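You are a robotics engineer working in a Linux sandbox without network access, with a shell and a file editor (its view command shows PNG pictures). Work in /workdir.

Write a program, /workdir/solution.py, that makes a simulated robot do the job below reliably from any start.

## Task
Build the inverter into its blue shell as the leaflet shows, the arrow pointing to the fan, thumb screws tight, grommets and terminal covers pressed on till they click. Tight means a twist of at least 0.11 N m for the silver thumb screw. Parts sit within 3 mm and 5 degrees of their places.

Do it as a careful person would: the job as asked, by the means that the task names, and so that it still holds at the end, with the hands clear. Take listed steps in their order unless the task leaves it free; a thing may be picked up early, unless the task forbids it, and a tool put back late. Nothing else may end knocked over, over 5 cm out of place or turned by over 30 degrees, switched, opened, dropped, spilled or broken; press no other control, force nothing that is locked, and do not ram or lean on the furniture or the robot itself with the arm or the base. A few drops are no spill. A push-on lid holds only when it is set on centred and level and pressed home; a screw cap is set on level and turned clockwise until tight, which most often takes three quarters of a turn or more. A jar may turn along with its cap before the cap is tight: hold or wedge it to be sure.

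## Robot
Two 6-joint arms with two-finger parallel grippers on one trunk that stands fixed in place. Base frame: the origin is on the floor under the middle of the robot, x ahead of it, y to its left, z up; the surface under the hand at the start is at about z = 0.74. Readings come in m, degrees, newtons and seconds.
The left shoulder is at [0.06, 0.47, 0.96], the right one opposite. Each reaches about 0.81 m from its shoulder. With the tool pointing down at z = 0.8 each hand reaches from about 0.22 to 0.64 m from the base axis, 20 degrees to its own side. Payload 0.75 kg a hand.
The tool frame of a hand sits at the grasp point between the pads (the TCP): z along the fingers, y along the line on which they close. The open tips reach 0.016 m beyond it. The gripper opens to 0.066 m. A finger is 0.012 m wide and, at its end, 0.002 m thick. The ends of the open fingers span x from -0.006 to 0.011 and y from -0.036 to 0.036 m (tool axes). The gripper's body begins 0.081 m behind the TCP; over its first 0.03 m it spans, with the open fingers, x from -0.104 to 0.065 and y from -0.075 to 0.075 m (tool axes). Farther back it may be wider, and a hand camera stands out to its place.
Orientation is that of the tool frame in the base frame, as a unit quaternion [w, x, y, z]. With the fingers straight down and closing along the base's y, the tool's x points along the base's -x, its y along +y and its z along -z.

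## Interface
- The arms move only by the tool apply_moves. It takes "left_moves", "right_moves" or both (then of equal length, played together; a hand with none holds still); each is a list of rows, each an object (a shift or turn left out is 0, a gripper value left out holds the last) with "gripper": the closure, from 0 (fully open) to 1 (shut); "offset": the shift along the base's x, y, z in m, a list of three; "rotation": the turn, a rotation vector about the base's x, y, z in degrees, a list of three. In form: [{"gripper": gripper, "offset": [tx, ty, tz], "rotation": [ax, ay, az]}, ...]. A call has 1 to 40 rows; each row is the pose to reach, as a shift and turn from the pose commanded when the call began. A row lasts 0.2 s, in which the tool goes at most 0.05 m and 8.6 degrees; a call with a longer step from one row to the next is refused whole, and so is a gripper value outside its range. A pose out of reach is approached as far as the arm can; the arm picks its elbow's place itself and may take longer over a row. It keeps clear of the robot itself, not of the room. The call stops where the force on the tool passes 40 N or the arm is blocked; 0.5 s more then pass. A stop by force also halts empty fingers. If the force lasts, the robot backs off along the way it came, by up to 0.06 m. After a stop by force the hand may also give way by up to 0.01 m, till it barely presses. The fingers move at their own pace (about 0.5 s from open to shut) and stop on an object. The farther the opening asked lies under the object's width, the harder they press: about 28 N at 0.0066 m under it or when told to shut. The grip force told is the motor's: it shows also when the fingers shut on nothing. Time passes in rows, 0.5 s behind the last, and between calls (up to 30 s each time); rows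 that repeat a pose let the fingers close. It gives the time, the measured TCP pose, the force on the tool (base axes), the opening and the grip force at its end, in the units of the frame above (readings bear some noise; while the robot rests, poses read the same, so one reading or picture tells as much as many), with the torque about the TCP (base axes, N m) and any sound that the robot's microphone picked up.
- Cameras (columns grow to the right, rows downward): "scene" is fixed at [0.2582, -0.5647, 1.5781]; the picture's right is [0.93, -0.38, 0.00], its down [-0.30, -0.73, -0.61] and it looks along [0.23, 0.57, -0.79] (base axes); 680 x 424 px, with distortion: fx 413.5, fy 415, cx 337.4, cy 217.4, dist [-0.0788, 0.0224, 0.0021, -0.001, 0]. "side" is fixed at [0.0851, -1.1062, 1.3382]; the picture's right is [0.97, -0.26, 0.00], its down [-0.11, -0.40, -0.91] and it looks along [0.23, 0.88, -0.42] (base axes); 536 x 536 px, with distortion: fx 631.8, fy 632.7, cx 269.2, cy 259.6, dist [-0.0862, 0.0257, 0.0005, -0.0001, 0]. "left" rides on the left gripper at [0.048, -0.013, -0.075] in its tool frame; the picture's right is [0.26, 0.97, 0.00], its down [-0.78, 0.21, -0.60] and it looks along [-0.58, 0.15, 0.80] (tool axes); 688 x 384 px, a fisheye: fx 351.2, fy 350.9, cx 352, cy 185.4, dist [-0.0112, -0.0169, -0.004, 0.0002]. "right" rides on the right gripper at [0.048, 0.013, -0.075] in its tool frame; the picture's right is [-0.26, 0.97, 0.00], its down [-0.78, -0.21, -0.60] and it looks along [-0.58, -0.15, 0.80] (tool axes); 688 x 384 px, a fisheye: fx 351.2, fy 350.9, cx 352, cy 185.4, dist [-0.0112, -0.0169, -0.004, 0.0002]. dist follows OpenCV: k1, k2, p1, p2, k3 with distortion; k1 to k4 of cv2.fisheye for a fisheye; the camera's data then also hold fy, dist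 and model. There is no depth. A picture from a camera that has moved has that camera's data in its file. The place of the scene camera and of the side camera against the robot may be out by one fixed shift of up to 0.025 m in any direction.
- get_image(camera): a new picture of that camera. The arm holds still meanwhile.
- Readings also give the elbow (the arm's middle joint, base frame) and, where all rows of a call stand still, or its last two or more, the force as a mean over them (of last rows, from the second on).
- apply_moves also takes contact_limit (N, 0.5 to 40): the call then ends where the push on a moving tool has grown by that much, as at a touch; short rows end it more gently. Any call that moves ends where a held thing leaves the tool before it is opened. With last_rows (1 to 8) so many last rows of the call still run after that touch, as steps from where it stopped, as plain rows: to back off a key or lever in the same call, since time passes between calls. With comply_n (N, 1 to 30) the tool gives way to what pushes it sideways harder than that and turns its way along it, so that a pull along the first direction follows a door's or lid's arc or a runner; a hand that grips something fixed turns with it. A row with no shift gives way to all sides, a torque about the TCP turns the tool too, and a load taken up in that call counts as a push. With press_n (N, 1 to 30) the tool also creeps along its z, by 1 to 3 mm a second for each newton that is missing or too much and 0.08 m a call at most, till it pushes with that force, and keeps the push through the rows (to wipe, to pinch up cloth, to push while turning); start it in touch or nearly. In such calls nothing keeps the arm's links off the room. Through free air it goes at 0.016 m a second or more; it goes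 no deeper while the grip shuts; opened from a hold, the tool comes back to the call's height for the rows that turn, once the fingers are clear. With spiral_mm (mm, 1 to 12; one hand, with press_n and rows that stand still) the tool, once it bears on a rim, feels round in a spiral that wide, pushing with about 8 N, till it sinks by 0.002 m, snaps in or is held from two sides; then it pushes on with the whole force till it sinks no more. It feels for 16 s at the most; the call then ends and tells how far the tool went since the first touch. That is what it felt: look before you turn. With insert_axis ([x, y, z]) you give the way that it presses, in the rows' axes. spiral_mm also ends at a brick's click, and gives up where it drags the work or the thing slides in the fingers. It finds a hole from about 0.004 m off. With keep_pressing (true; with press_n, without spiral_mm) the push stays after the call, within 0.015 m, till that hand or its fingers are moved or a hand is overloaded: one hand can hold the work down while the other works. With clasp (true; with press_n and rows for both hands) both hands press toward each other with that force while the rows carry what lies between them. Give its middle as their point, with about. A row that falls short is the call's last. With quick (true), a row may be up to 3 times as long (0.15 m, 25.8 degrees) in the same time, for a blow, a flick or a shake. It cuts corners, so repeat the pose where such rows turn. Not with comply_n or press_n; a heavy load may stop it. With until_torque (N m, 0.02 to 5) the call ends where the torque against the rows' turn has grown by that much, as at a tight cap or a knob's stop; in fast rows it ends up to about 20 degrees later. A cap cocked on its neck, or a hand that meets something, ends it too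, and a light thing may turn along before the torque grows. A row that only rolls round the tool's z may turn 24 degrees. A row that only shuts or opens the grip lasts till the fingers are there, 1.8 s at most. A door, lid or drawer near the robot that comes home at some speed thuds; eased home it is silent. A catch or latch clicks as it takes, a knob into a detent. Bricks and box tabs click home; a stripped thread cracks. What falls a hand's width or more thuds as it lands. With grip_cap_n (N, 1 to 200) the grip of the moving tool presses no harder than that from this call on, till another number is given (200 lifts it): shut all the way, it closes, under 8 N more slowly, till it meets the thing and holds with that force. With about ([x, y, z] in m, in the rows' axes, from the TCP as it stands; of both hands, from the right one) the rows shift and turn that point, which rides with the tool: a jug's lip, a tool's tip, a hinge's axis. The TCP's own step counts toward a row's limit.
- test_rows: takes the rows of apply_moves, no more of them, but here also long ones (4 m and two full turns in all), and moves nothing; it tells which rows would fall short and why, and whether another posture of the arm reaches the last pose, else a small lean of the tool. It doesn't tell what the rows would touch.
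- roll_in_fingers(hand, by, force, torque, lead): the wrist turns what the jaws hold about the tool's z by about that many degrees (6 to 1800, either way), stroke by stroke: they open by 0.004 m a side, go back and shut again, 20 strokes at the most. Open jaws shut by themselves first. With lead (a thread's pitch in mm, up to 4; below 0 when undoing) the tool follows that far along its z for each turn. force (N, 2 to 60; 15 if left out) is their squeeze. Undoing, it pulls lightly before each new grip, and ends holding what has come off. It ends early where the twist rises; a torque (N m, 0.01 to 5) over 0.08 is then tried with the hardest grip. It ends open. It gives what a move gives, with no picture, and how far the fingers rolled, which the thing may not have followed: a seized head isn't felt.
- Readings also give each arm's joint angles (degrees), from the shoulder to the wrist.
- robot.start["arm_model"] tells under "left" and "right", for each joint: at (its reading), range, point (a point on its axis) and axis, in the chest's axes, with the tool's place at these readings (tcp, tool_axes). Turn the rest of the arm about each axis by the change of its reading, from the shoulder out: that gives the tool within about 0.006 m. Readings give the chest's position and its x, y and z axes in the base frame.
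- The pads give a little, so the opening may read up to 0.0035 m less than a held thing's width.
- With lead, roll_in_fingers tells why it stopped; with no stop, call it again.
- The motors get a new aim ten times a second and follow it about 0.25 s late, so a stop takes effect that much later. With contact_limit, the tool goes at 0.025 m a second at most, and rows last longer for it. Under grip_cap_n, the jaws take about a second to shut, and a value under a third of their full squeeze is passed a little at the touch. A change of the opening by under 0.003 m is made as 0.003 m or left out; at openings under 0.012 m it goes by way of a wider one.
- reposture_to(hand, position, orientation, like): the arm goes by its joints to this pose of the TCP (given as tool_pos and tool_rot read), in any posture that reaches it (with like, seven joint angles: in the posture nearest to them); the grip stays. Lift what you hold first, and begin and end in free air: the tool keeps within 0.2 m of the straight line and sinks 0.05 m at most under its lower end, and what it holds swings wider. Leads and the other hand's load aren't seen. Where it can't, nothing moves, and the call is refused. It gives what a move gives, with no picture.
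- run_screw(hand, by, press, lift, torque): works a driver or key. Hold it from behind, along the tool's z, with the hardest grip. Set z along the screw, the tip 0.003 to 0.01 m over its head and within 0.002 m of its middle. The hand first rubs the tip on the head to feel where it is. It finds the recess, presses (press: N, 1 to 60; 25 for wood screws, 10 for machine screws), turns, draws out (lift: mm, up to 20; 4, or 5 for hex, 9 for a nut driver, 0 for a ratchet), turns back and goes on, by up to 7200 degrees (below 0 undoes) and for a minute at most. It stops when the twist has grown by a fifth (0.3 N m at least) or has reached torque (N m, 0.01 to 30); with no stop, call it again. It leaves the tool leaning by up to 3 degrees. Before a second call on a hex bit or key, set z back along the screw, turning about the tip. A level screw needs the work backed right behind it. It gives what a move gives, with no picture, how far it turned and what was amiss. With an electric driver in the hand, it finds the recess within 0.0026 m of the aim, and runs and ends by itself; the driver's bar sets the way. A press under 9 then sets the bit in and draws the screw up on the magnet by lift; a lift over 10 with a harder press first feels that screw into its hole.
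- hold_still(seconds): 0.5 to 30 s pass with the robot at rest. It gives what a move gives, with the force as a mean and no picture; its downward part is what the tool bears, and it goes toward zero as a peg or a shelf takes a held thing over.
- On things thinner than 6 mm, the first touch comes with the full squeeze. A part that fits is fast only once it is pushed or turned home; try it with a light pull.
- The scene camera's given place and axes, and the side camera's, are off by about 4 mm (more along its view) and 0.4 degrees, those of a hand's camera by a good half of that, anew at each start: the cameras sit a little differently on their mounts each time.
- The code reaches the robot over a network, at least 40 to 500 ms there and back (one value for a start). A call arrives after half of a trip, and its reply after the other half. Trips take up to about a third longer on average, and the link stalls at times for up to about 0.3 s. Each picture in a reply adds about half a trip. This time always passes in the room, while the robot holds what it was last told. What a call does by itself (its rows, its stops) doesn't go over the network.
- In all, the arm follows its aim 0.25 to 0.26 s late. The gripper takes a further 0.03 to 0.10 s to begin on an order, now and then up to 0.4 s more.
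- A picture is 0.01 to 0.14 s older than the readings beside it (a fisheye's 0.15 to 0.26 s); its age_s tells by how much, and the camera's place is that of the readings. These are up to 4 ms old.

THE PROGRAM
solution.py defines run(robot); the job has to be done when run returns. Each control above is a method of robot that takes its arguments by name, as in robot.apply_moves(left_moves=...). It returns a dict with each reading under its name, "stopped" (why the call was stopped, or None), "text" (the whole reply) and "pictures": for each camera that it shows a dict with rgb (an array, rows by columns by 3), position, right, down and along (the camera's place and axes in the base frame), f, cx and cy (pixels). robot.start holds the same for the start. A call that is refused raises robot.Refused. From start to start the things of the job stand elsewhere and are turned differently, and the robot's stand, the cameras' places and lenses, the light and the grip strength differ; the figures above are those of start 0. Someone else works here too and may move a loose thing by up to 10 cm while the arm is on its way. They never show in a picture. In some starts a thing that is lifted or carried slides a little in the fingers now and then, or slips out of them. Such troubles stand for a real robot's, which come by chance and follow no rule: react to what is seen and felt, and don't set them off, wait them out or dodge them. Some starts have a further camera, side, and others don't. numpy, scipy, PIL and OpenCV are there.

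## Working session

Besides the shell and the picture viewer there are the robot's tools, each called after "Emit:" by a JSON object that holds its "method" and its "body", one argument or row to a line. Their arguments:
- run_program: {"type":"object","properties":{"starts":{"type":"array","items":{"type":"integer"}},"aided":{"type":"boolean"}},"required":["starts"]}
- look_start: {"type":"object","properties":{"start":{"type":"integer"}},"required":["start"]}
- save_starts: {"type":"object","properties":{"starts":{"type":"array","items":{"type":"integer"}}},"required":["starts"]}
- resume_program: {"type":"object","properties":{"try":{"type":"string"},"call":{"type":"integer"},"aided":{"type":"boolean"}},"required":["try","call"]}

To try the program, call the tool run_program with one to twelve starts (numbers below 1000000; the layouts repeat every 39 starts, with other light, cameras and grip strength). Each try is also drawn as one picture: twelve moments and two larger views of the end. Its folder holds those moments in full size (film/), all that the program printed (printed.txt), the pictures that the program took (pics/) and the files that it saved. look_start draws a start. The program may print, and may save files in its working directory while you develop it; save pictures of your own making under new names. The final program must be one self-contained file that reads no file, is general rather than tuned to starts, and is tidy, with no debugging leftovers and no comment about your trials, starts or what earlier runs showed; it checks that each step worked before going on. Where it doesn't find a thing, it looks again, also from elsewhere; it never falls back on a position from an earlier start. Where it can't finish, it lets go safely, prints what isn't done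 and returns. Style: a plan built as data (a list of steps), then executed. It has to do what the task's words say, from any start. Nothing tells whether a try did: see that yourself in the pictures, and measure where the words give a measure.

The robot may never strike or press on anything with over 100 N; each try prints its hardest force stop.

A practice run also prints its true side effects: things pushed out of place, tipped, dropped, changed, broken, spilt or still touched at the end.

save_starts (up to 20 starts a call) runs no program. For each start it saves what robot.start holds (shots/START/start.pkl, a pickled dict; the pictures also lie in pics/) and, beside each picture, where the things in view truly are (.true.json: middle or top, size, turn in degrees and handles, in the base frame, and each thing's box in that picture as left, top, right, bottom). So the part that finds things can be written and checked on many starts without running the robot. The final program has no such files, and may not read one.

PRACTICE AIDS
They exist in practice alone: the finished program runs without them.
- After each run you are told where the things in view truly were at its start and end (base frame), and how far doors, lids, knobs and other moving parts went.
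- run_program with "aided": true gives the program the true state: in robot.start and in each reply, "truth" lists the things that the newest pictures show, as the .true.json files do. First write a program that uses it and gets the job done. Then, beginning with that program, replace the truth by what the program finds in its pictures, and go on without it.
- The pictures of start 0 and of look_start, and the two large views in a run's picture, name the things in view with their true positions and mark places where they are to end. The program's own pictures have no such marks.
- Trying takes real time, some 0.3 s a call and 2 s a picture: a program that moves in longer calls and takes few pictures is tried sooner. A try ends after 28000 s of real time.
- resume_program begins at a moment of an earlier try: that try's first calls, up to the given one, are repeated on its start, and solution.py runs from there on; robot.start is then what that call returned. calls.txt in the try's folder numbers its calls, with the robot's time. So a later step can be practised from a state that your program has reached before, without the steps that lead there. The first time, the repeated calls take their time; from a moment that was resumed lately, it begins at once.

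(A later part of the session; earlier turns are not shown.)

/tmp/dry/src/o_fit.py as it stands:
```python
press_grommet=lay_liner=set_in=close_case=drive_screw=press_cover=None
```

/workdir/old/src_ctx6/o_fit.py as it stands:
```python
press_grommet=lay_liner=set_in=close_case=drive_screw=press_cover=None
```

```bash
cd /workdir && ls && wc -l src/*.py && cat src/o_fit.py
```

```text
__pycache__
build.py
dbg.py
dev.py
dr.sh
dry.py
ed.py
edg.py
exp
lay.py
lg.sh
ln.sh
m.py
mk.sh
mock.py
mont.py
old
pics
prof.py
r1.py
r2.py
r3.py
r4.py
r5.py
r6.py
rs.py
runs
sc.sh
sc1.py
sc2.py
sc3.py
sc4.py
sc5.py
see.py
shots
solution.py
src
st.py
start0
t1.py
t2.py
t3.py
t4.py
t5.py
t6.py
t7.py
t8.py
t9.py
tab.py
tb.sh
tr.py
truthpose.py
v
zoom.py
   129 src/a_geom.py
   127 src/b_model.py
   127 src/c_view.py
   141 src/d_fit.py
   262 src/e_parts.py
    58 src/f_arm.py
   167 src/g_world.py
   262 src/h_arm.py
   192 src/i_cell.py
   157 src/j_find.py
   141 src/k_survey.py
   221 src/l_ways.py
   173 src/m_stance.py
   365 src/n_skill.py
   287 src/o_fit.py
    55 src/p_plan.py
    79 src/q_run.py
  2943 total


# ---------------------------------------------------------------- building parts in

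LINER_LEAN = shift(y=-0.034) @ turn(X, 6) @ shift(y=0.034)  # leaves room for a finger between the liner and the wall
GRIP_PUSH, POKE_PUSH = 25, 60  # N, as asked for; a part slips in the fingers beyond the first
LID_HOLE = Face(2.6, 0, hole=True)
HEAD = shift(z=0.01) @ turn(X, 180)
STROKE, LAST_STROKE = 280, 100  # degrees
FIRM, TIGHT = 0.085, 0.125  # N m: what is felt at rest after the fingers have slipped round a head, and what a screw must bear
PITCH = 0.5 * MM


def set_in(berth):
    berth.insert()
    berth.let_go()


def check_fit(berth):
    """A part that does not sit right counts as loose again."""
    berth.confirm()
    if not berth.home:
        berth.thing.seat = None
        raise Trouble("the %s does not sit right" % berth.thing.name)


def lay_liner(berth):
    berth.lean = LINER_LEAN
    berth.approach()
    berth.enter(berth.entry.heights[0])
    berth.arm.glide(berth.goal(0), pace=0.003, free=False)
    berth.rub(1, 2)
    berth.let_go(5)


def check_liner(berth):
    berth.cell.look_at(berth.thing.middle, 0.2, berth.thing)
    berth.confirm()
    berth.thing.watched = False


def lid_offsets(cell):
    """How far the upper shell's holes lie off their posts at two opposite corners, in the case's axes."""
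    case, offsets = cell.one(LOWER), []
    for a in (1, -1):
        for b in (a, -a, a):
            post = shift(a * 0.101, b * 0.0375, 0.0609)
            with suppress(Blind):
                view = cell.look_at((case.pose @ post)[:3, 3], 0.14, cell.one(UPPER))
                fit = fit_shape(view, LID_HOLE, case.pose @ post, doubt([2, 2, 0.01], 0.01), (10, 6, 4, 2, 2))
                if fit.cover > 0.7:
                    offsets.append(-find_bore(view, fit.T, (case.pose @ post)[:3, 3]))
                    break
        else:
            raise Trouble("the upper shell's holes are not to be seen")
    return np.array(offsets)


def true_lid(berth):
    """Shift the upper shell until its holes are over the posts. From here on, both shells are measured as one."""
    cell, lid, case = berth.cell, berth.thing, berth.cell.one(LOWER)
    check_fit(berth)
    for allowed in (0.7, 0.8, 1.0, 1.2, 1.6):
        offsets = lid_offsets(cell)
        off = np.r_[offsets.mean(axis=0), 0, 0, (offsets[0] - offsets[1])[1] / 0.202]
        lid.put(case, untwist(off) @ berth.place, doubt([0.3, 0.3, 0.2], [0.3, 0.1, 0.15]))
        if np.linalg.norm(offsets, axis=1).max() < allowed * MM:
            break
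        arm, grasp = berth.arm, berth.leg.grasp
        close_in(cell, berth.leg._replace(pick=lid.pose))
        try:
            lid.T = untwist(off) @ berth.place
            arm.settle(case.pose @ shift(z=0.001) @ berth.place, grasped(berth.leg), (0.3, 0.3, 1.0, 1.5, 0.4, 0.2), tries=12)
            arm.relax()
        finally:
            arm.grip(grasp.opening)
            arm.draw_back(0.035)
            lid.put(case, berth.place, lid.play())
    else:
        lid.seat = None
        raise Trouble("the upper shell's holes are off the posts")
    lid.put(case, lid.T, doubt(0, 0))
    case.shape = joined([case, lid])
    for thing in cell.riders(cell.one(BOARD)) + [lid]:
        thing.watched = False


# ---- push fits

def steadying(berth, T, gap):
    """The cost of each grasp by which the other hand may hold the case by its fins. A push from above needs none."""
    cell, case = berth.cell, berth.cell.one(LOWER)
    if berth.axis[2] > 0.9:
        return np.zeros(1)
    scenery = cell.scenery() + [(shape, T) for shape, _ in hand(gap)]
    costs = reach_costs(cell, FIN_GRASPS, case.pose)[cell.arms.index(berth.arm.partner)]
    return np.array([cost + crowding(grasp, case.pose, scenery) if cost < NEVER else np.inf for grasp, cost in zip(FIN_GRASPS, costs)])


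@contextmanager
def steadied(berth, T, gap):
    """Have the other hand hold the case if a push from the tool pose T would slide it. Yields how to brace it."""
    cell, helper, case, costs = berth.cell, berth.arm.partner, berth.cell.one(LOWER), steadying(berth, T, gap)
    if berth.axis[2] > 0.9:
        yield lambda force: None
        return
    if np.isinf(costs.min()):
        raise Trouble("the %s hand cannot hold the case" % helper.side)
    grasp = FIN_GRASPS[costs.argmin()]
    close_in(cell, Leg(case, helper, grasp, case.pose, None, None))
    try:
        hold = helper.lead(helper.q, 0)
        yield lambda force: helper.play([hold + helper.yielding(0.8 * force * berth.axis - min(force, 10) * Z, PINCH)] * 2)
    finally:
        helper.relax()
        helper.grip(grasp.opening)
        helper.draw_back(0.04)


def press(berth, home, point, most, brace, highest=np.inf):
    """Push a point of the tool towards where it is in the pose `home`, harder and harder, until the part clicks.

    Tells whether it got below the height `highest`; if a light push does not do that, no harder one is tried.
    """
    arm, axis = berth.arm, berth.axis

    def height():
        return axis @ (apply(arm.tool.pose, point) - apply(home, point))

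    def push(force, rows):
        aim = arm.lead(arm.reach(pose(height() * axis) @ home), 0) + arm.yielding(-force * axis, point)
        arm.play(aim + arm.tremor(pose(point), 0.5 * MM, rows))

    arm.clicked = arm.partner.clicked = False
    with suppress(Stopped):
        for force in (8, *range(15, most + 1, 5)):
            brace(force)
            push(force, 4)
            entered = height() < highest
            if arm.clicked or arm.partner.clicked or (force > 8 and not entered) or norm(arm.force) > 35:
                break
        for share in (0.5, 0):
            push(share * force, 0)
            brace(share * force)
    berth.clicked = arm.clicked or arm.partner.clicked
    return berth.clicked or height() < highest


def push_on(berth):
    """Line a part up, and push it on as far as the grip can."""
    mouth = berth.entry.heights[0]
    berth.approach()
    with steadied(berth, berth.goal(0), berth.opening) as brace:
        for _ in range(2):
            berth.work_in(mouth - 0.0034)
            if press(berth, berth.goal(0), berth.lead[:3, 3], GRIP_PUSH, brace, mouth - MM):
                berth.release()
                break
            berth.back_out()
        else:
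            raise Trouble("the %s does not go in" % berth.thing.name)
    berth.arm.draw_back(0.035)


def poke(berth):
    """Press on a part's end with the shut fingertips."""
    cell, thing = berth.cell, berth.thing
    places, ways = thing.kind.alike(berth.place), thing.kind.pokes
    costs = reach_costs(cell, ways, berth.host.pose @ places)
    costs[:, 1 - cell.arms.index(berth.arm)] += 1 if berth.axis[2] > 0.9 else np.inf
    vetted = set()
    while (best := np.unravel_index(costs.argmin(), costs.shape)) not in vetted:
        vetted.add(best)
        at, way = berth.host.pose @ places[best[0]], ways[best[2]]
        costs[best] += crowding(way, at, cell.scenery([thing]), 0.02 * berth.axis)
        costs[best] += steadying(berth, at @ way.T, 0).min() / 2 if np.isfinite(costs[best]) else 0
    k, side, way = best
    arm, home = cell.arms[side], places[k] @ ways[way].T
    spot = inv(ways[way].T) @ shift(z=thing.kind.shape.high[2])

    def goal(short):
        return pose((berth.off[2] + short) * berth.axis) @ berth.host.pose @ home

    berth.arm, arm.busy = arm, True
    cell.travel(arm, goal(0.012) @ shift(z=-0.02), 0)
    with steadied(berth, goal(0), 0) as brace:
        sight(cell, arm, thing)
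        arm.glide(goal(0.006), pace=0.012)
        cell.observe(arm, thing)
        arm.settle(goal(0) @ spot, spot, (1, 1, 1.2, 3, 3, 9), SHORT, tries=5)
        arm.advance(spot, SHORT + MM)
        press(berth, berth.host.pose @ home, spot[:3, 3], POKE_PUSH, brace)
        arm.glide(pose(0.015 * berth.axis) @ arm.tool.pose, pace=0.006, free=False)
    thing.loosen(doubt([0, 0, 4], 0))
    arm.unload()
    arm.draw_back(0.03)
    arm.grip(30)


def press_home(berth):
    """A part is home once it has clicked, or if the hardest push has left it in its place."""
    if not berth.clicked:
        poke(berth)
    if berth.clicked:
        berth.thing.put(berth.host, berth.place, doubt(0.3, [1, 1, 0]))
    berth.confirm()
    if not (berth.clicked or berth.home):
        raise Trouble("the %s has not clicked" % berth.thing.name)


# ---- screws

def wind(arm, angle, press):
    """Turn what the fingers hold clockwise, pressing down. Returns the twists that are felt on the way; a stop counts as firm."""
    start, twists = arm.lead(arm.q, 0) + arm.yielding(-press * Z, PINCH), []
    with suppress(Stopped):
        arm.play([start])
        for turned in (angle / 2, angle):
            arm.play([start + arm.clockwise * turned] * 5)
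            twists.append(arm.moment[2])
    arm.relax()
    return (twists + [TIGHT] * 2)[:2]


def bears_twist(arm):
    """Have the wrist try what the fingers hold with the full twist. Tells whether it stood that."""
    arm.read(arm.robot.roll_in_fingers(hand=arm.side, by=120, force=30, torque=TIGHT, lead=PITCH / MM))
    arm.lose_aim()
    return "rose to the torque" in arm.reply["text"]


def take_head(berth, angle):
    """Wind the open hand back for a stroke, centre it on the screw and shut it. Returns how far it may turn."""
    arm = berth.arm
    arm.play([np.r_[arm.aim[:5], -arm.chain.sense * angle / 2]] * 2)
    berth.cell.observe(arm)
    arm.settle(twirl(berth, arm.tool.pose) @ HEAD, HEAD, (0.5, 0.5, 0.6, 1.2, 1.2, 10), tries=6)
    arm.grip(0)
    if not holds(arm, TWIRL):
        raise Trouble("the fingers did not shut on the thumb screw")
    return angle / 2 - arm.chain.sense * arm.q[5]


def twirl(berth, like):
    """The tool's pose on the head of a screw in its post, turned about the vertical like another pose."""
    return pose(berth.thing.pose[:3, 3]) @ turn(Z, heading(like[:3, 0])) @ TWIRL.T


def stand_screw(berth):
    """Put a screw into its post, down to the thread."""
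    berth.approach()
    berth.touch_down()
    berth.work_in(0.004)
    berth.let_go()


def tighten(berth):
    """Turn a screw, stroke by stroke, until it feels firm and then bears the full twist."""
    cell, screw, twists = berth.cell, berth.thing, [0] * 4
    poses = spins(pose(screw.pose[:3, 3]), 6) @ TWIRL.T @ shift(z=-0.035)
    costs = np.array([np.minimum(effort(arm, poses), NEVER) + np.isnan(arm.joints_for_all(poses)[:, 0]) for arm in cell.arms])
    side, k = np.unravel_index(costs.argmin(), costs.shape)
    arm = berth.arm = cell.arms[side]
    over = arm.reach(poses[k])
    cell.travel(arm, arm.pose_at(np.r_[over[:5], -arm.chain.sense * STROKE / 2]), TWIRL.opening)
    for short in (0.014, 0.002):
        view = cell.observe(arm, screw)
        if screw not in view.fits and berth.find_hole(view) is not None:
            screw.lose()
            raise Trouble("the thumb screw is not in its hole")
        arm.glide(twirl(berth, arm.tool.pose) @ shift(z=-short), pace=0.006)
    try:
        for _ in range(24):
            angle = take_head(berth, STROKE if np.mean(twists[-2:]) < FIRM else LAST_STROKE)
            if np.mean(twists[-4:]) < FIRM:
                twists += wind(arm, angle, 2)
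            elif bears_twist(arm):
                return
            else:
                twists += [0, 0]
            arm.grip(TWIRL.opening)
            screw.T = screw.T @ shift(z=-np.clip(berth.off[2], 0, PITCH * angle / 360))
            screw.loosen(doubt([0.25, 0.25, 0.15], 0))
    finally:
        arm.grip(TWIRL.opening)
        arm.draw_back(0.035)
    raise Trouble("the thumb screw does not get tight")
```

```bash
cd /workdir && cat src/p_plan.py src/q_run.py && cat exp/hook.py
```

```text
# ---------------------------------------------------------------- the job

@dataclass(eq=False)
class Step:
    """Fill each of the `seats` (poses in the lower shell's frame) with a part of a kind.

    `put` gets the held part into its seat; `secure` makes it fast and checks it.
    `host` is the part that it fits to; `slants` limits the grasp's tilt; `steadied` asks for the other hand on the case;
    `finish` is a grasp that has to be within reach in the seat afterwards.
    """
    text: str
    kind: Kind
    seats: list
    entry: Entry
    put: callable
    secure: callable
    host: Kind = LOWER
    slants: tuple = (-90, 90)
    steadied: bool = False
    finish: Grasp = None

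    @cached_property
    def fitting(self):
        """For each seat: the part's poses in it and the grasps that have room there, with the cost of their crowding."""
        ways = {id(seat): [(at, k, crowding(grasp, roomy(self.kind, at), built_before(self.kind), self.kind.rise * at[:3, 2]))
                           for at in self.kind.alike(seat)[:self.kind.sides:1 + self.kind.small] for k, grasp in enumerate(self.kind.grasps)
                           if self.slants[0] <= slant(grasp) <= self.slants[1] and (at @ grasp.T)[2, 2] < -0.35] for seat in self.seats}
        return {key: [way for way in found if np.isfinite(way[2])] for key, found in ways.items()}


BOARD_SEAT = shift(z=0.0068)
FAN_SEAT, OUTLET_SEAT = shift(-0.1124, 0, 0.003) @ turn(Z, -90), shift(0.1124, 0, 0.003) @ turn(Z, 90)
END_ENTRY = Entry((0.0266,), 0.04, np.eye(4), (0.35, 0.7, 1.2, 1.5, 0.6, 0.8))
COVER_ENTRY = Entry((0.017,), 0.025, shift(z=-0.0095), (0.4, 0.4, 1.2, 1.5, 1.5, 9))
PLAN = [
    Step("press the grommets into the flanges", GROMMET, [shift(a * 0.07, b * 0.061, 0.0128) for a, b in CORNERS],
         Entry((0.0084,), 0.03, shift(z=-0.0127), (0.5, 0.5, 1.2, 2, 2, 9)), push_on, press_home, slants=(-30, 30)),
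    Step("lay the liner in the lower shell", LINER, [shift(z=0.003)],
         Entry((0.008,), 0.06, np.eye(4), (0.6, 0.8, 1.2, 1.5, 1, 0.8)), lay_liner, check_liner),
    Step("set the circuit board on the liner", BOARD, [BOARD_SEAT],
         Entry((0.023, 0.003), 0.045, np.eye(4), (0.5, 0.7, 1.2, 1, 0.6, 0.5)), set_in, check_fit),
    Step("lay the thermal pad on the heat sink", PAD, [BOARD_SEAT @ shift(-0.022, 0.0298, 0.049)],
         Entry((0.0,), 0.03, np.eye(4), (0.7, 0.6, 1.2, 2, 1.5, 1.2)), set_in, check_fit, host=BOARD),
    Step("slide the fan end in at the arrow's head", FAN, [FAN_SEAT], END_ENTRY, set_in, check_fit),
    Step("slide the outlet end in", OUTLET, [OUTLET_SEAT], END_ENTRY, set_in, check_fit),
    Step("put the upper shell on", UPPER, [UPPER_SEAT],
         Entry((0.029, 0), 0.03, np.eye(4), (0.45, 0.35, 1.2, 1, 0.5, 0.25)), set_in, true_lid),
    Step("screw the thumb screws tight", SCREW, [UPPER_SEAT @ shift(a * 0.101, b * 0.0375, 0.0385) for a, b in CORNERS],
         screw_entry(9.9, 2.6, 8.7), stand_screw, tighten, slants=(0, 55), finish=TWIRL),
] + [
    Step("press the %s on" % kind.name, kind, [FAN_SEAT @ shift(x, -0.0185, 0.042) @ turn(X, 90)], COVER_ENTRY, push_on, press_home,
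         host=FAN, steadied=True) for kind, x in ((RED_COVER, 0.0271), (BLACK_COVER, -0.0271))
]


def put_back(cell, arm):
    """Put down the part that a hand holds at the easiest site, or else where it was taken from."""
    leg, thing = arm.leg, arm.load
    relay = Relay(cell, [thing], resting_sites(cell, [thing], at_once=True), grasps=[leg.grasp._replace(T=inv(thing.T))])
    origin = Site(leg.pick, 0, cell.bench, RACK_ENTRY, thing.rest or thing.kind.rests[0])
    for way in itertools.chain(relay.outlets(arm), [leg._replace(site=origin, place=leg.pick)]):
        with suppress(Trouble):
            put_down(cell, anchored(way))
        if arm.load is None:
            return
    arm.drop()


def clear_away(cell):
    """Get both hands empty and out of the way, as far as that can be done."""
    for arm in cell.arms:
        with suppress(Trouble, cell.robot.Refused):
            if arm.load:
                put_back(cell, arm)
        with suppress(Trouble, cell.robot.Refused):
            arm.busy = arm.load is not None
            cell.park(arm)


def find_lost(cell, step, sought):
    """Look for all that is lost; for what the step can do without, only once."""
    for thing in cell.things:
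        needed = thing.kind in (step.kind, LOWER) or (thing.kind, step.kind) == (STRIP, SCREW)
        if thing.lost and thing.kind not in (RACK, STAND) and (needed or thing not in sought) and not seek(cell, thing):
            sought.append(thing)
            if needed:
                raise Trouble("the %s is nowhere to be seen" % thing.name)


def carry_out(cell, stances, steps):
    """Do the first of the steps. After a trouble the hands are cleared and the rest of the step is planned anew."""
    step, case, berth, troubles, sought = steps[0], cell.one(LOWER), None, 0, []
    while berth or free_seats(cell, step):
        try:
            if troubles and not case.lost:
                cell.look_at(case.middle, 0.25)
            find_lost(cell, step, sought)
            if berth is None or berth.thing.seat is None:
                stand_case(cell, stances, steps)
                berth = Berth(cell, fetch(cell, step))
                step.put(berth)
            step.secure(berth)
            berth = None
        except (Trouble, cell.robot.Refused) as trouble:
            troubles += 1
            if troubles > 5 + len(step.seats):
                raise
            print("Trying again to %s: %s." % (step.text, trouble))
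            if isinstance(trouble, NoWay):
                stances.barred.append((step, case.pose))
            elif cell.attempt:
                cell.attempt[0].spoilt.append(cell.attempt[1])
            clear_away(cell)
            cell.attempt = None
    for arm in cell.arms:
        arm.spoilt.clear()


def run(robot):
    cell, steps = Cell(robot), list(PLAN)
    try:
        calibrate(cell)
        survey(cell)
        stances = Stances(cell)
        while steps:
            carry_out(cell, stances, steps)
            print("Done:", steps.pop(0).text)
    except (Trouble, robot.Refused) as trouble:
        print("Giving up: %s." % trouble)
    clear_away(cell)
    for step in steps:
        print("Not done:", step.text)
import pickle,time as _time,traceback,glob,sys
np.set_printoptions(linewidth=200,precision=1,suppress=True)
SIX=np.array([1e3,1e3,1e3,57.3,57.3,57.3])
NOTE=['']; COUNT=[0]; LOG=open('log.txt','w'); CALLS={'n':0,'t':0,'truth':[]}; KEEP=True; CELL=[None]
def say(*a): print(*a,file=LOG); LOG.flush()
def note(*a): NOTE[0]=' '.join(str(x) for x in a); say(f'== t={CALLS["t"]:.0f} c={CALLS["n"]} cpu={_time.process_time():.0f}',NOTE[0])
def short(t): return {'lower shell':'low','upper shell':'up','circuit board':'board','thermal pad':'pad','fan end':'fan','outlet end':'out','grommet':'gro','thumb screw':'scr','red cover':'red','black cover':'blk'}.get(t.name,t.name)+(str(CELL[0].all(t.kind).index(t)) if t.kind.count>1 else '')
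def true_near(t):
    key=t.name.split()[-1] if t.kind in(BOARD,PAD,SCREW,RED_COVER,BLACK_COVER) else t.name.split()[0]
    c=[x for x in CALLS['truth'] if key in x['name']]
    if not c: return ''
    x=min(c,key=lambda x:norm(np.array(x['centre'])-t.middle)); return f"true{(np.array(x['centre'])*1e3).round()} y{x['yaw']} t{x['tilt']}"
def true_off(t):
    key=t.name.split()[-1] if t.kind in(BOARD,PAD,SCREW,RED_COVER,BLACK_COVER) else t.name.split()[0]
    c=[x for x in CALLS['truth'] if key in x['name']]; L=[x for x in CALLS['truth'] if 'lower' in x['name']]
    if not c or not L or t.seat is None: return true_near(t)
    x=min(c,key=lambda x:norm(np.array(x['centre'])-t.middle)); L=L[0]
    d=apply(turn(Z,-L['yaw']),np.subtract(x['centre'],L['centre']))+LOWER.shape.middle-apply(t.seat,t.shape.middle)
    return f"TRUEOFF{d*1e3} y{(x['yaw']-L['yaw']+45)%90-45:.0f} t{x['tilt']}"
def where(t): return f'{short(t)}{(t.middle*1e3).round()} y{heading(t.pose[:3,0]):.0f} t{angle_between(t.pose[:3,2],Z):.0f}' if not t.lost else short(t)+' lost'
class Spy:
    def __init__(s,robot): s.r=robot; s.start=robot.start; s.Refused=robot.Refused
    def __getattr__(s,name):
        def call(**k):
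            try: r=getattr(s.r,name)(**k)
            except s.Refused as e: say('   !! REFUSED',name,e); CALLS['n']+=1; raise
            CALLS['n']+=1; CALLS['t']=r.get('time',CALLS['t'])
            if CALLS['t']>LIMIT: raise SystemError('time limit')
            if name=='get_image': CALLS['truth']=r.get('truth',[])
            extra=[l for l in r['text'].split('\n') if l and not l.startswith(('time','left_','right_','left joints','right joints','chest','stops so far','truth'))]
            if extra and name!='get_image': say('   !!',r.get('time'),' | '.join(extra)[:300])
            return r
        return call
def _overlay(view,items,scale=1.5):
    im=cv2.resize((255*(view.rgb[:,:,::-1]/255.)**.75).astype(np.uint8),None,fx=scale,fy=scale,interpolation=cv2.INTER_CUBIC)
    for shape,T,col in items:
        Tc=inv(view.T)@T; P=apply(Tc,shape.samples[shape.outline(inv(Tc)[:3,3]),:3]); uv=((view.pixels(P[P[:,2]>.01])+.5)*scale).astype(int)
        uv=uv[(uv>=0).all(1)&(uv<im.shape[1::-1]).all(1)]; im[uv[:,1],uv[:,0]]=col
    return im
def around(owner,name):
    def deco(f):
        old=getattr(owner,name) if owner else globals()[name]
        new=lambda *a,**k: f(old,*a,**k)
        setattr(owner,name,new) if owner else globals().__setitem__(name,new)
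    return deco
@around(Cell,'observe')
def _(old,self,arm,*a,**k):
    before={t:t.pose for t in self.things}; tool=arm.tool.pose
    v=old(self,arm,*a,**k); COUNT[0]+=1; v.n=COUNT[0]
    def mv(t): return norm((apply(inv(arm.tool.pose)@t.pose,t.shape.middle)-apply(inv(tool)@before[t],t.shape.middle)))*1e3
    say(f' o{COUNT[0]} {arm.side[0]} '+' '.join(f'{short(t)}:{f.cover:.2f}/{mv(t):.1f}' for t,f in v.fits.items())+' | '+' '.join(f'{short(t)}:{f.cover:.2f}({f.seen})' for t,f in v.missed.items() if f.seen>12))
    pickle.dump(dict(T=v.T,M=arm.camera.T,gap=arm.gap,side=arm.side,things=[(t.name,t.pose) for t in self.things],fits=[self.things.index(t) for t in v.fits],missed=[self.things.index(t) for t in v.missed],note=NOTE[0],time=CALLS['t'],tool=arm.tool.pose,load=arm.load and self.things.index(arm.load),pic=CALLS['pic'],greys=arm.greys,truth=CALLS['truth'],bounds=[([o.corners*1e3 for o in sh.solids],T) for sh,T in self.bounds]),open(f'o{COUNT[0]:03d}.pkl','wb'))
    return v
@around(Arm,'take')
def _(old,self,picture): CALLS['pic']=dict(picture,rgb=cv2.imencode('.png',picture['rgb'],[16,1])[1]); return old(self,picture)
N=[0]; NUD=open('nudges.txt','w'); STE=open('steers.txt','w')
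@around(Arm,'settle')
def _(old,self,goal,spot,*a,**k):
    N[0]=0; r=old(self,goal,spot,*a,**k); say(f' s n={N[0]} left={r:.2f}',-twist(inv(self.tool.pose@spot)@goal)*SIX); return r
@around(Arm,'nudge')
def _(old,self,step):
    q=self.q; old(self,step); N[0]+=1; NUD.write(' '.join(f'{x:.3f}' for x in np.r_[N[0],step,self.q-q,self.bias,self.drag])+'\n'); NUD.flush()
@around(Arm,'steer')
def _(old,self,path,gap=None,free=True):
    q=self.q; b=self.bias.copy(); d=self.drag.copy(); old(self,path,gap,free); late=path[-1]-([q]+list(path))[len(path)//2]
    if free: STE.write(self.side+' '+(short(self.load) if self.load else '-')+' '+' '.join(f'{x:.3f}' for x in np.r_[path[-1],late,self.q-path[-1],b,d])+'\n'); STE.flush()
def _trouble(self,*a):
    Exception.__init__(self,*a); say('   TROUBLE',a,'@',' < '.join(f.name for f in traceback.extract_stack()[-2:-14:-1] if f.name not in('_','<lambda>')))
Trouble.__init__=_trouble
@around(None,'search')
def _(old,views,kind,*a):
    r=old(views,kind,*a); say('  search',kind.name,' '.join(f'{m.score:.2f}/{m.gain*1e6:.0f}@{m.T[0,3]:.3f},{m.T[1,3]:.3f}' for m in r)); return r
@around(None,'inspect')
def _(old,cell,thing,kind,spot,level):
    note('inspect',thing.name,spot*1e3,level); old(cell,thing,kind,spot,level); say('  ->',where(thing),true_near(thing))
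@around(None,'oriented')
def _(old,views,kind,T):
    say('  match',kind.name,round(sys._getframe(2).f_locals['found'].score,2)); return old(views,kind,T)
@around(Cell,'measure_in')
def _(old,self,view,things,*a):
    old(self,view,things,*a)
    if sys._getframe(2).f_code.co_name=='inspect': say('  fit',[round(f.cover,2) for f in view.fits.values()],[round(f.cover,2) for f in view.missed.values()])
@around(None,'close_in')
def _(old,cell,leg):
    a=leg.arm; note('take',where(leg.thing),a.side,'tilt',slant(leg.grasp),'w',leg.grasp.width,'q',a.joints_for(leg.pick@leg.grasp.T)); old(cell,leg)
    say('  shut',f'{a.gap:.1f}',twist(inv(leg.thing.pose@leg.grasp.T@TIPS)@a.tool.pose@TIPS)*SIX,where(leg.thing),true_near(leg.thing))
@around(None,'pick')
def _(old,cell,leg):
    old(cell,leg); say('  inhand',f'{leg.arm.gap:.1f}',twist(leg.grasp.T@leg.thing.T)*SIX)
@around(Berth,'approach')
def _(old,self):
    note('bring',short(self.thing),'to','seat' if self.site.seat is not None else 'bench' if self.host is self.cell.bench else 'strip',(self.host.pose@self.place)[:3,3]*1e3,'q',self.arm.joints_for(self.goal(0))); old(self)
def _state(b,tag): say(f'  {tag}',b.off*SIX,'F',b.arm.force,f'gap {b.arm.gap:.1f}')
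@around(Berth,'aim')
def _(old,self):
    p=self.place; old(self); t=self.thing
    say('  aim',twist(inv(p)@self.place)[:2]*1e3,'inhand',twist(self.arm.leg.grasp.T@t.T)*SIX,where(t),true_near(t))
@around(Berth,'enter')
def _(old,self,h): old(self,h); _state(self,f'entered {h}')
@around(Berth,'sink')
def _(old,self,h): r=old(self,h); _state(self,f'sunk {r}'); return r
@around(None,'press')
def _(old,b,home,point,most,*a):
    arm=b.arm; play=arm.play; row=[]
    def spy(*a,**k):
        try: play(*a,**k)
        finally: row.append(f'{arm.force@b.axis:.0f}/{norm(arm.force):.0f}:{1e3*b.axis@(apply(arm.tool.pose,point)-apply(home,point)):.1f}')
    arm.play=spy
    try: return old(b,home,point,most,*a)
    finally: del arm.play; say('  press',most,' '.join(row),b.clicked)
@around(None,'poke')
def _(old,b): note('poke',short(b.thing)); old(b)
@around(Berth,'seen')
def _(old,self):
    r=old(self); say('  result',short(self.thing),r,self.off*SIX,true_off(self.thing)); return r
@around(None,'wind')
def _(old,arm,angle,*a):
    r=old(arm,angle,*a); say(f'  wind {angle:.0f}',' '.join(f'{x:.3f}' for x in r),f'gap {arm.gap:.1f} F',arm.force); return r
@around(None,'bears_twist')
def _(old,arm): r=old(arm); say('  bears',r); return r
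@around(None,'put_back')
def _(old,cell,arm): note('put back',short(arm.load),twist(arm.leg.grasp.T@arm.load.T)*SIX); old(cell,arm)
@around(None,'take_head')
def _(old,b,angle): r=old(b,angle); say('  head',b.off[:3]*1e3,true_off(b.thing)); return r
@around(Berth,'rub')
def _(old,self,*a): h=self.off[2]*1e3; old(self,*a); _state(self,f'rub {a[0]} from {h:.1f}')
@around(None,'slide')
def _(old,cell,move):
    note('slide to',move.leg.place[:2,3],round(heading(move.leg.place[:3,0])),len(move.sweep)); old(cell,move); say('  slid',where(move.leg.thing),true_near(move.leg.thing))
@around(None,'seek')
def _(old,cell,thing): note('seek',short(thing)); r=old(cell,thing); say('  sought',where(thing),true_near(thing)); return r
# ---- checkpoints
def _names():
    K=[k for k in globals().values() if isinstance(k,Kind)]; return {k.name:k for k in K},[s for st in PLAN for s in st.seats]
def checkpoint(cell):
    K,seats=_names(); F=cell.belief.frames
    if any(a.load for a in cell.arms): return
    d=dict(P=cell.belief.P,bounds=[([o.corners*1e3 for o in sh.solids],T,sh.spacing*1e3) for sh,T in cell.bounds],count=COUNT[0],skip=MINE,n=CALLS['n'],time=CALLS['t'],
      frames=[(f.T,F.index(f.parent) if f.parent else None) for f in F],
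      things=[(t.name,next((i for i,r in enumerate(t.kind.rests) if r is t.rest),None),next((i for i,s in enumerate(seats) if s is t.seat),None),t.watched,t.haunts) for t in cell.things],
      arms=[(a.joints.offset,a.q,a.aim,a.aim_known,a.bias,a.drag,a.greys) for a in cell.arms])
    pickle.dump(d,open(f'ck{CALLS["n"]:04d}.pkl','wb')); say('CHECKPOINT',CALLS['n'],CALLS['t'])
def restore(cell,d):
    K,seats=_names()
    for name,r,s,w,ls in d['things']:
        t=cell.add(K[name]); t.rest=None if r is None else t.kind.rests[r]; t.seat=None if s is None else seats[s]; t.watched=w; t.haunts=ls
    F=cell.belief.frames
    for f,(T,p) in zip(F,d['frames']): f.T=T; f.parent=None if p is None else F[p]
    for a,x in zip(cell.arms,d['arms']): a.joints.offset,a.joints.q,a.aim,a.aim_known,a.bias,a.drag,a.greys=x
    up=cell.one(UPPER)
    if up.seat is not None: up.T=up.seat@shift(x=twist(inv(up.seat)@up.T)[0]); up.watched=False; cell.one(LOWER).shape=joined([cell.one(LOWER),up])
    cell.belief.P=d['P']; cell.bounds=[(Shape([Solid(o,'any') for o in sh],sp),T) for sh,T,sp in d['bounds']]; COUNT[0]=d['count']; CALLS['n']=d['n']
@around(None,'stand_case')
def _(old,cell,*a): checkpoint(cell); note('plan'); old(cell,*a)
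@around(None,'fetch')
def _(old,cell,step): checkpoint(cell); return old(cell,step)
RESUME=[None]
@around(None,'calibrate')
def _(old,cell):
    CELL[0]=cell
    if not RESUME[0]: old(cell)
@around(None,'survey')
def _(old,cell):
    if RESUME[0]: return restore(cell,RESUME[0])
    old(cell); note('surveyed',' '.join(where(t) for t in cell.things))
SKIP=eval(open('/workdir/exp/skip.txt').read())
@around(None,'carry_out')
def _(old,cell,stances,steps):
    name=steps[0].kind.name
    if name in MINE: return
    if name+'/2' in MINE: steps[0].seats=steps[0].seats[1:3]; steps[0].__dict__.pop('fitting',None)
    TROUBLES[0]=0
    try: old(cell,stances,steps)
    except (Trouble,Enough,cell.robot.Refused) as e: print('FAILED',name,e); say('FAILED',name,e); TROUBLES[0]=-9; clear_away(cell)
    say('STEP',name,f'{CALLS["t"]:.0f}')
class Enough(Exception): pass
TROUBLES=[0]
@around(None,'clear_away')
def _(old,cell):
    TROUBLES[0]+=1
    if TROUBLES[0]>5 and sys._getframe(2).f_code.co_name=='carry_out': raise Enough('enough')
    old(cell)
_print=print
def print(*a,**k):
    if k or not str(a[0]).startswith(('Done','Trying')): _print(*a,**k)
MINE=[]; LIMIT=4600
@around(None,'run')
def _(old,robot):
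    if robot.start['time']>0:
        for f in sorted(glob.glob('/workdir/runs/*/ck*.pkl'))[::-1]:
            d=pickle.load(open(f,'rb'))
            if all(np.abs(np.delete(robot.start[s+'_joint angles'],2)-x[1]).max()<.6 for s,x in zip(('left','right'),d['arms'])) and abs(d['time']-robot.start['time'])<3: RESUME[0]=d; say('resumed',f); break
        else: print('no checkpoint',robot.start['time']); return
        robot.start['pictures']=pickle.load(open('/workdir/shots/0/start.pkl','rb'))['pictures']
    else:
        for s,names in SKIP.items():
            if norm(np.subtract(pickle.load(open(f'/workdir/shots/{s}/start.pkl','rb'))['left_tool_pos'],robot.start['left_tool_pos']))<1e-3: MINE.extend(names)
    if RESUME[0]: MINE.extend(RESUME[0].get('skip',[]))
    try:
        old(Spy(robot)); CALLS['truth']=robot.get_image(camera='scene').get('truth',[])
        for t in CELL[0].things:
            if t.seat is not None: say('FINAL',short(t),true_off(t))
    except Exception: say(traceback.format_exc()); print(traceback.format_exc()[-300:])
    import resource; note('end rss',resource.getrusage(0).ru_maxrss//1024)
@around(None,'find_bore')
def _(old,view,hole,expected):
    r=old(view,hole,expected); e=apply(inv(hole),view.T[:3,3]); say('  bore',r[:2]*1e3,'expected',apply(inv(hole),expected)[:2]*1e3,f'a{angle_between(e,Z):.0f} d{norm(e)*1e3:.0f}'); return r
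@around(Berth,'touch_down')
def _(old,self):
    T=self.thing.T; old(self); say('  touch',twist(inv(T)@self.thing.T)[:3]*1e3,where(self.thing),true_near(self.thing))
```

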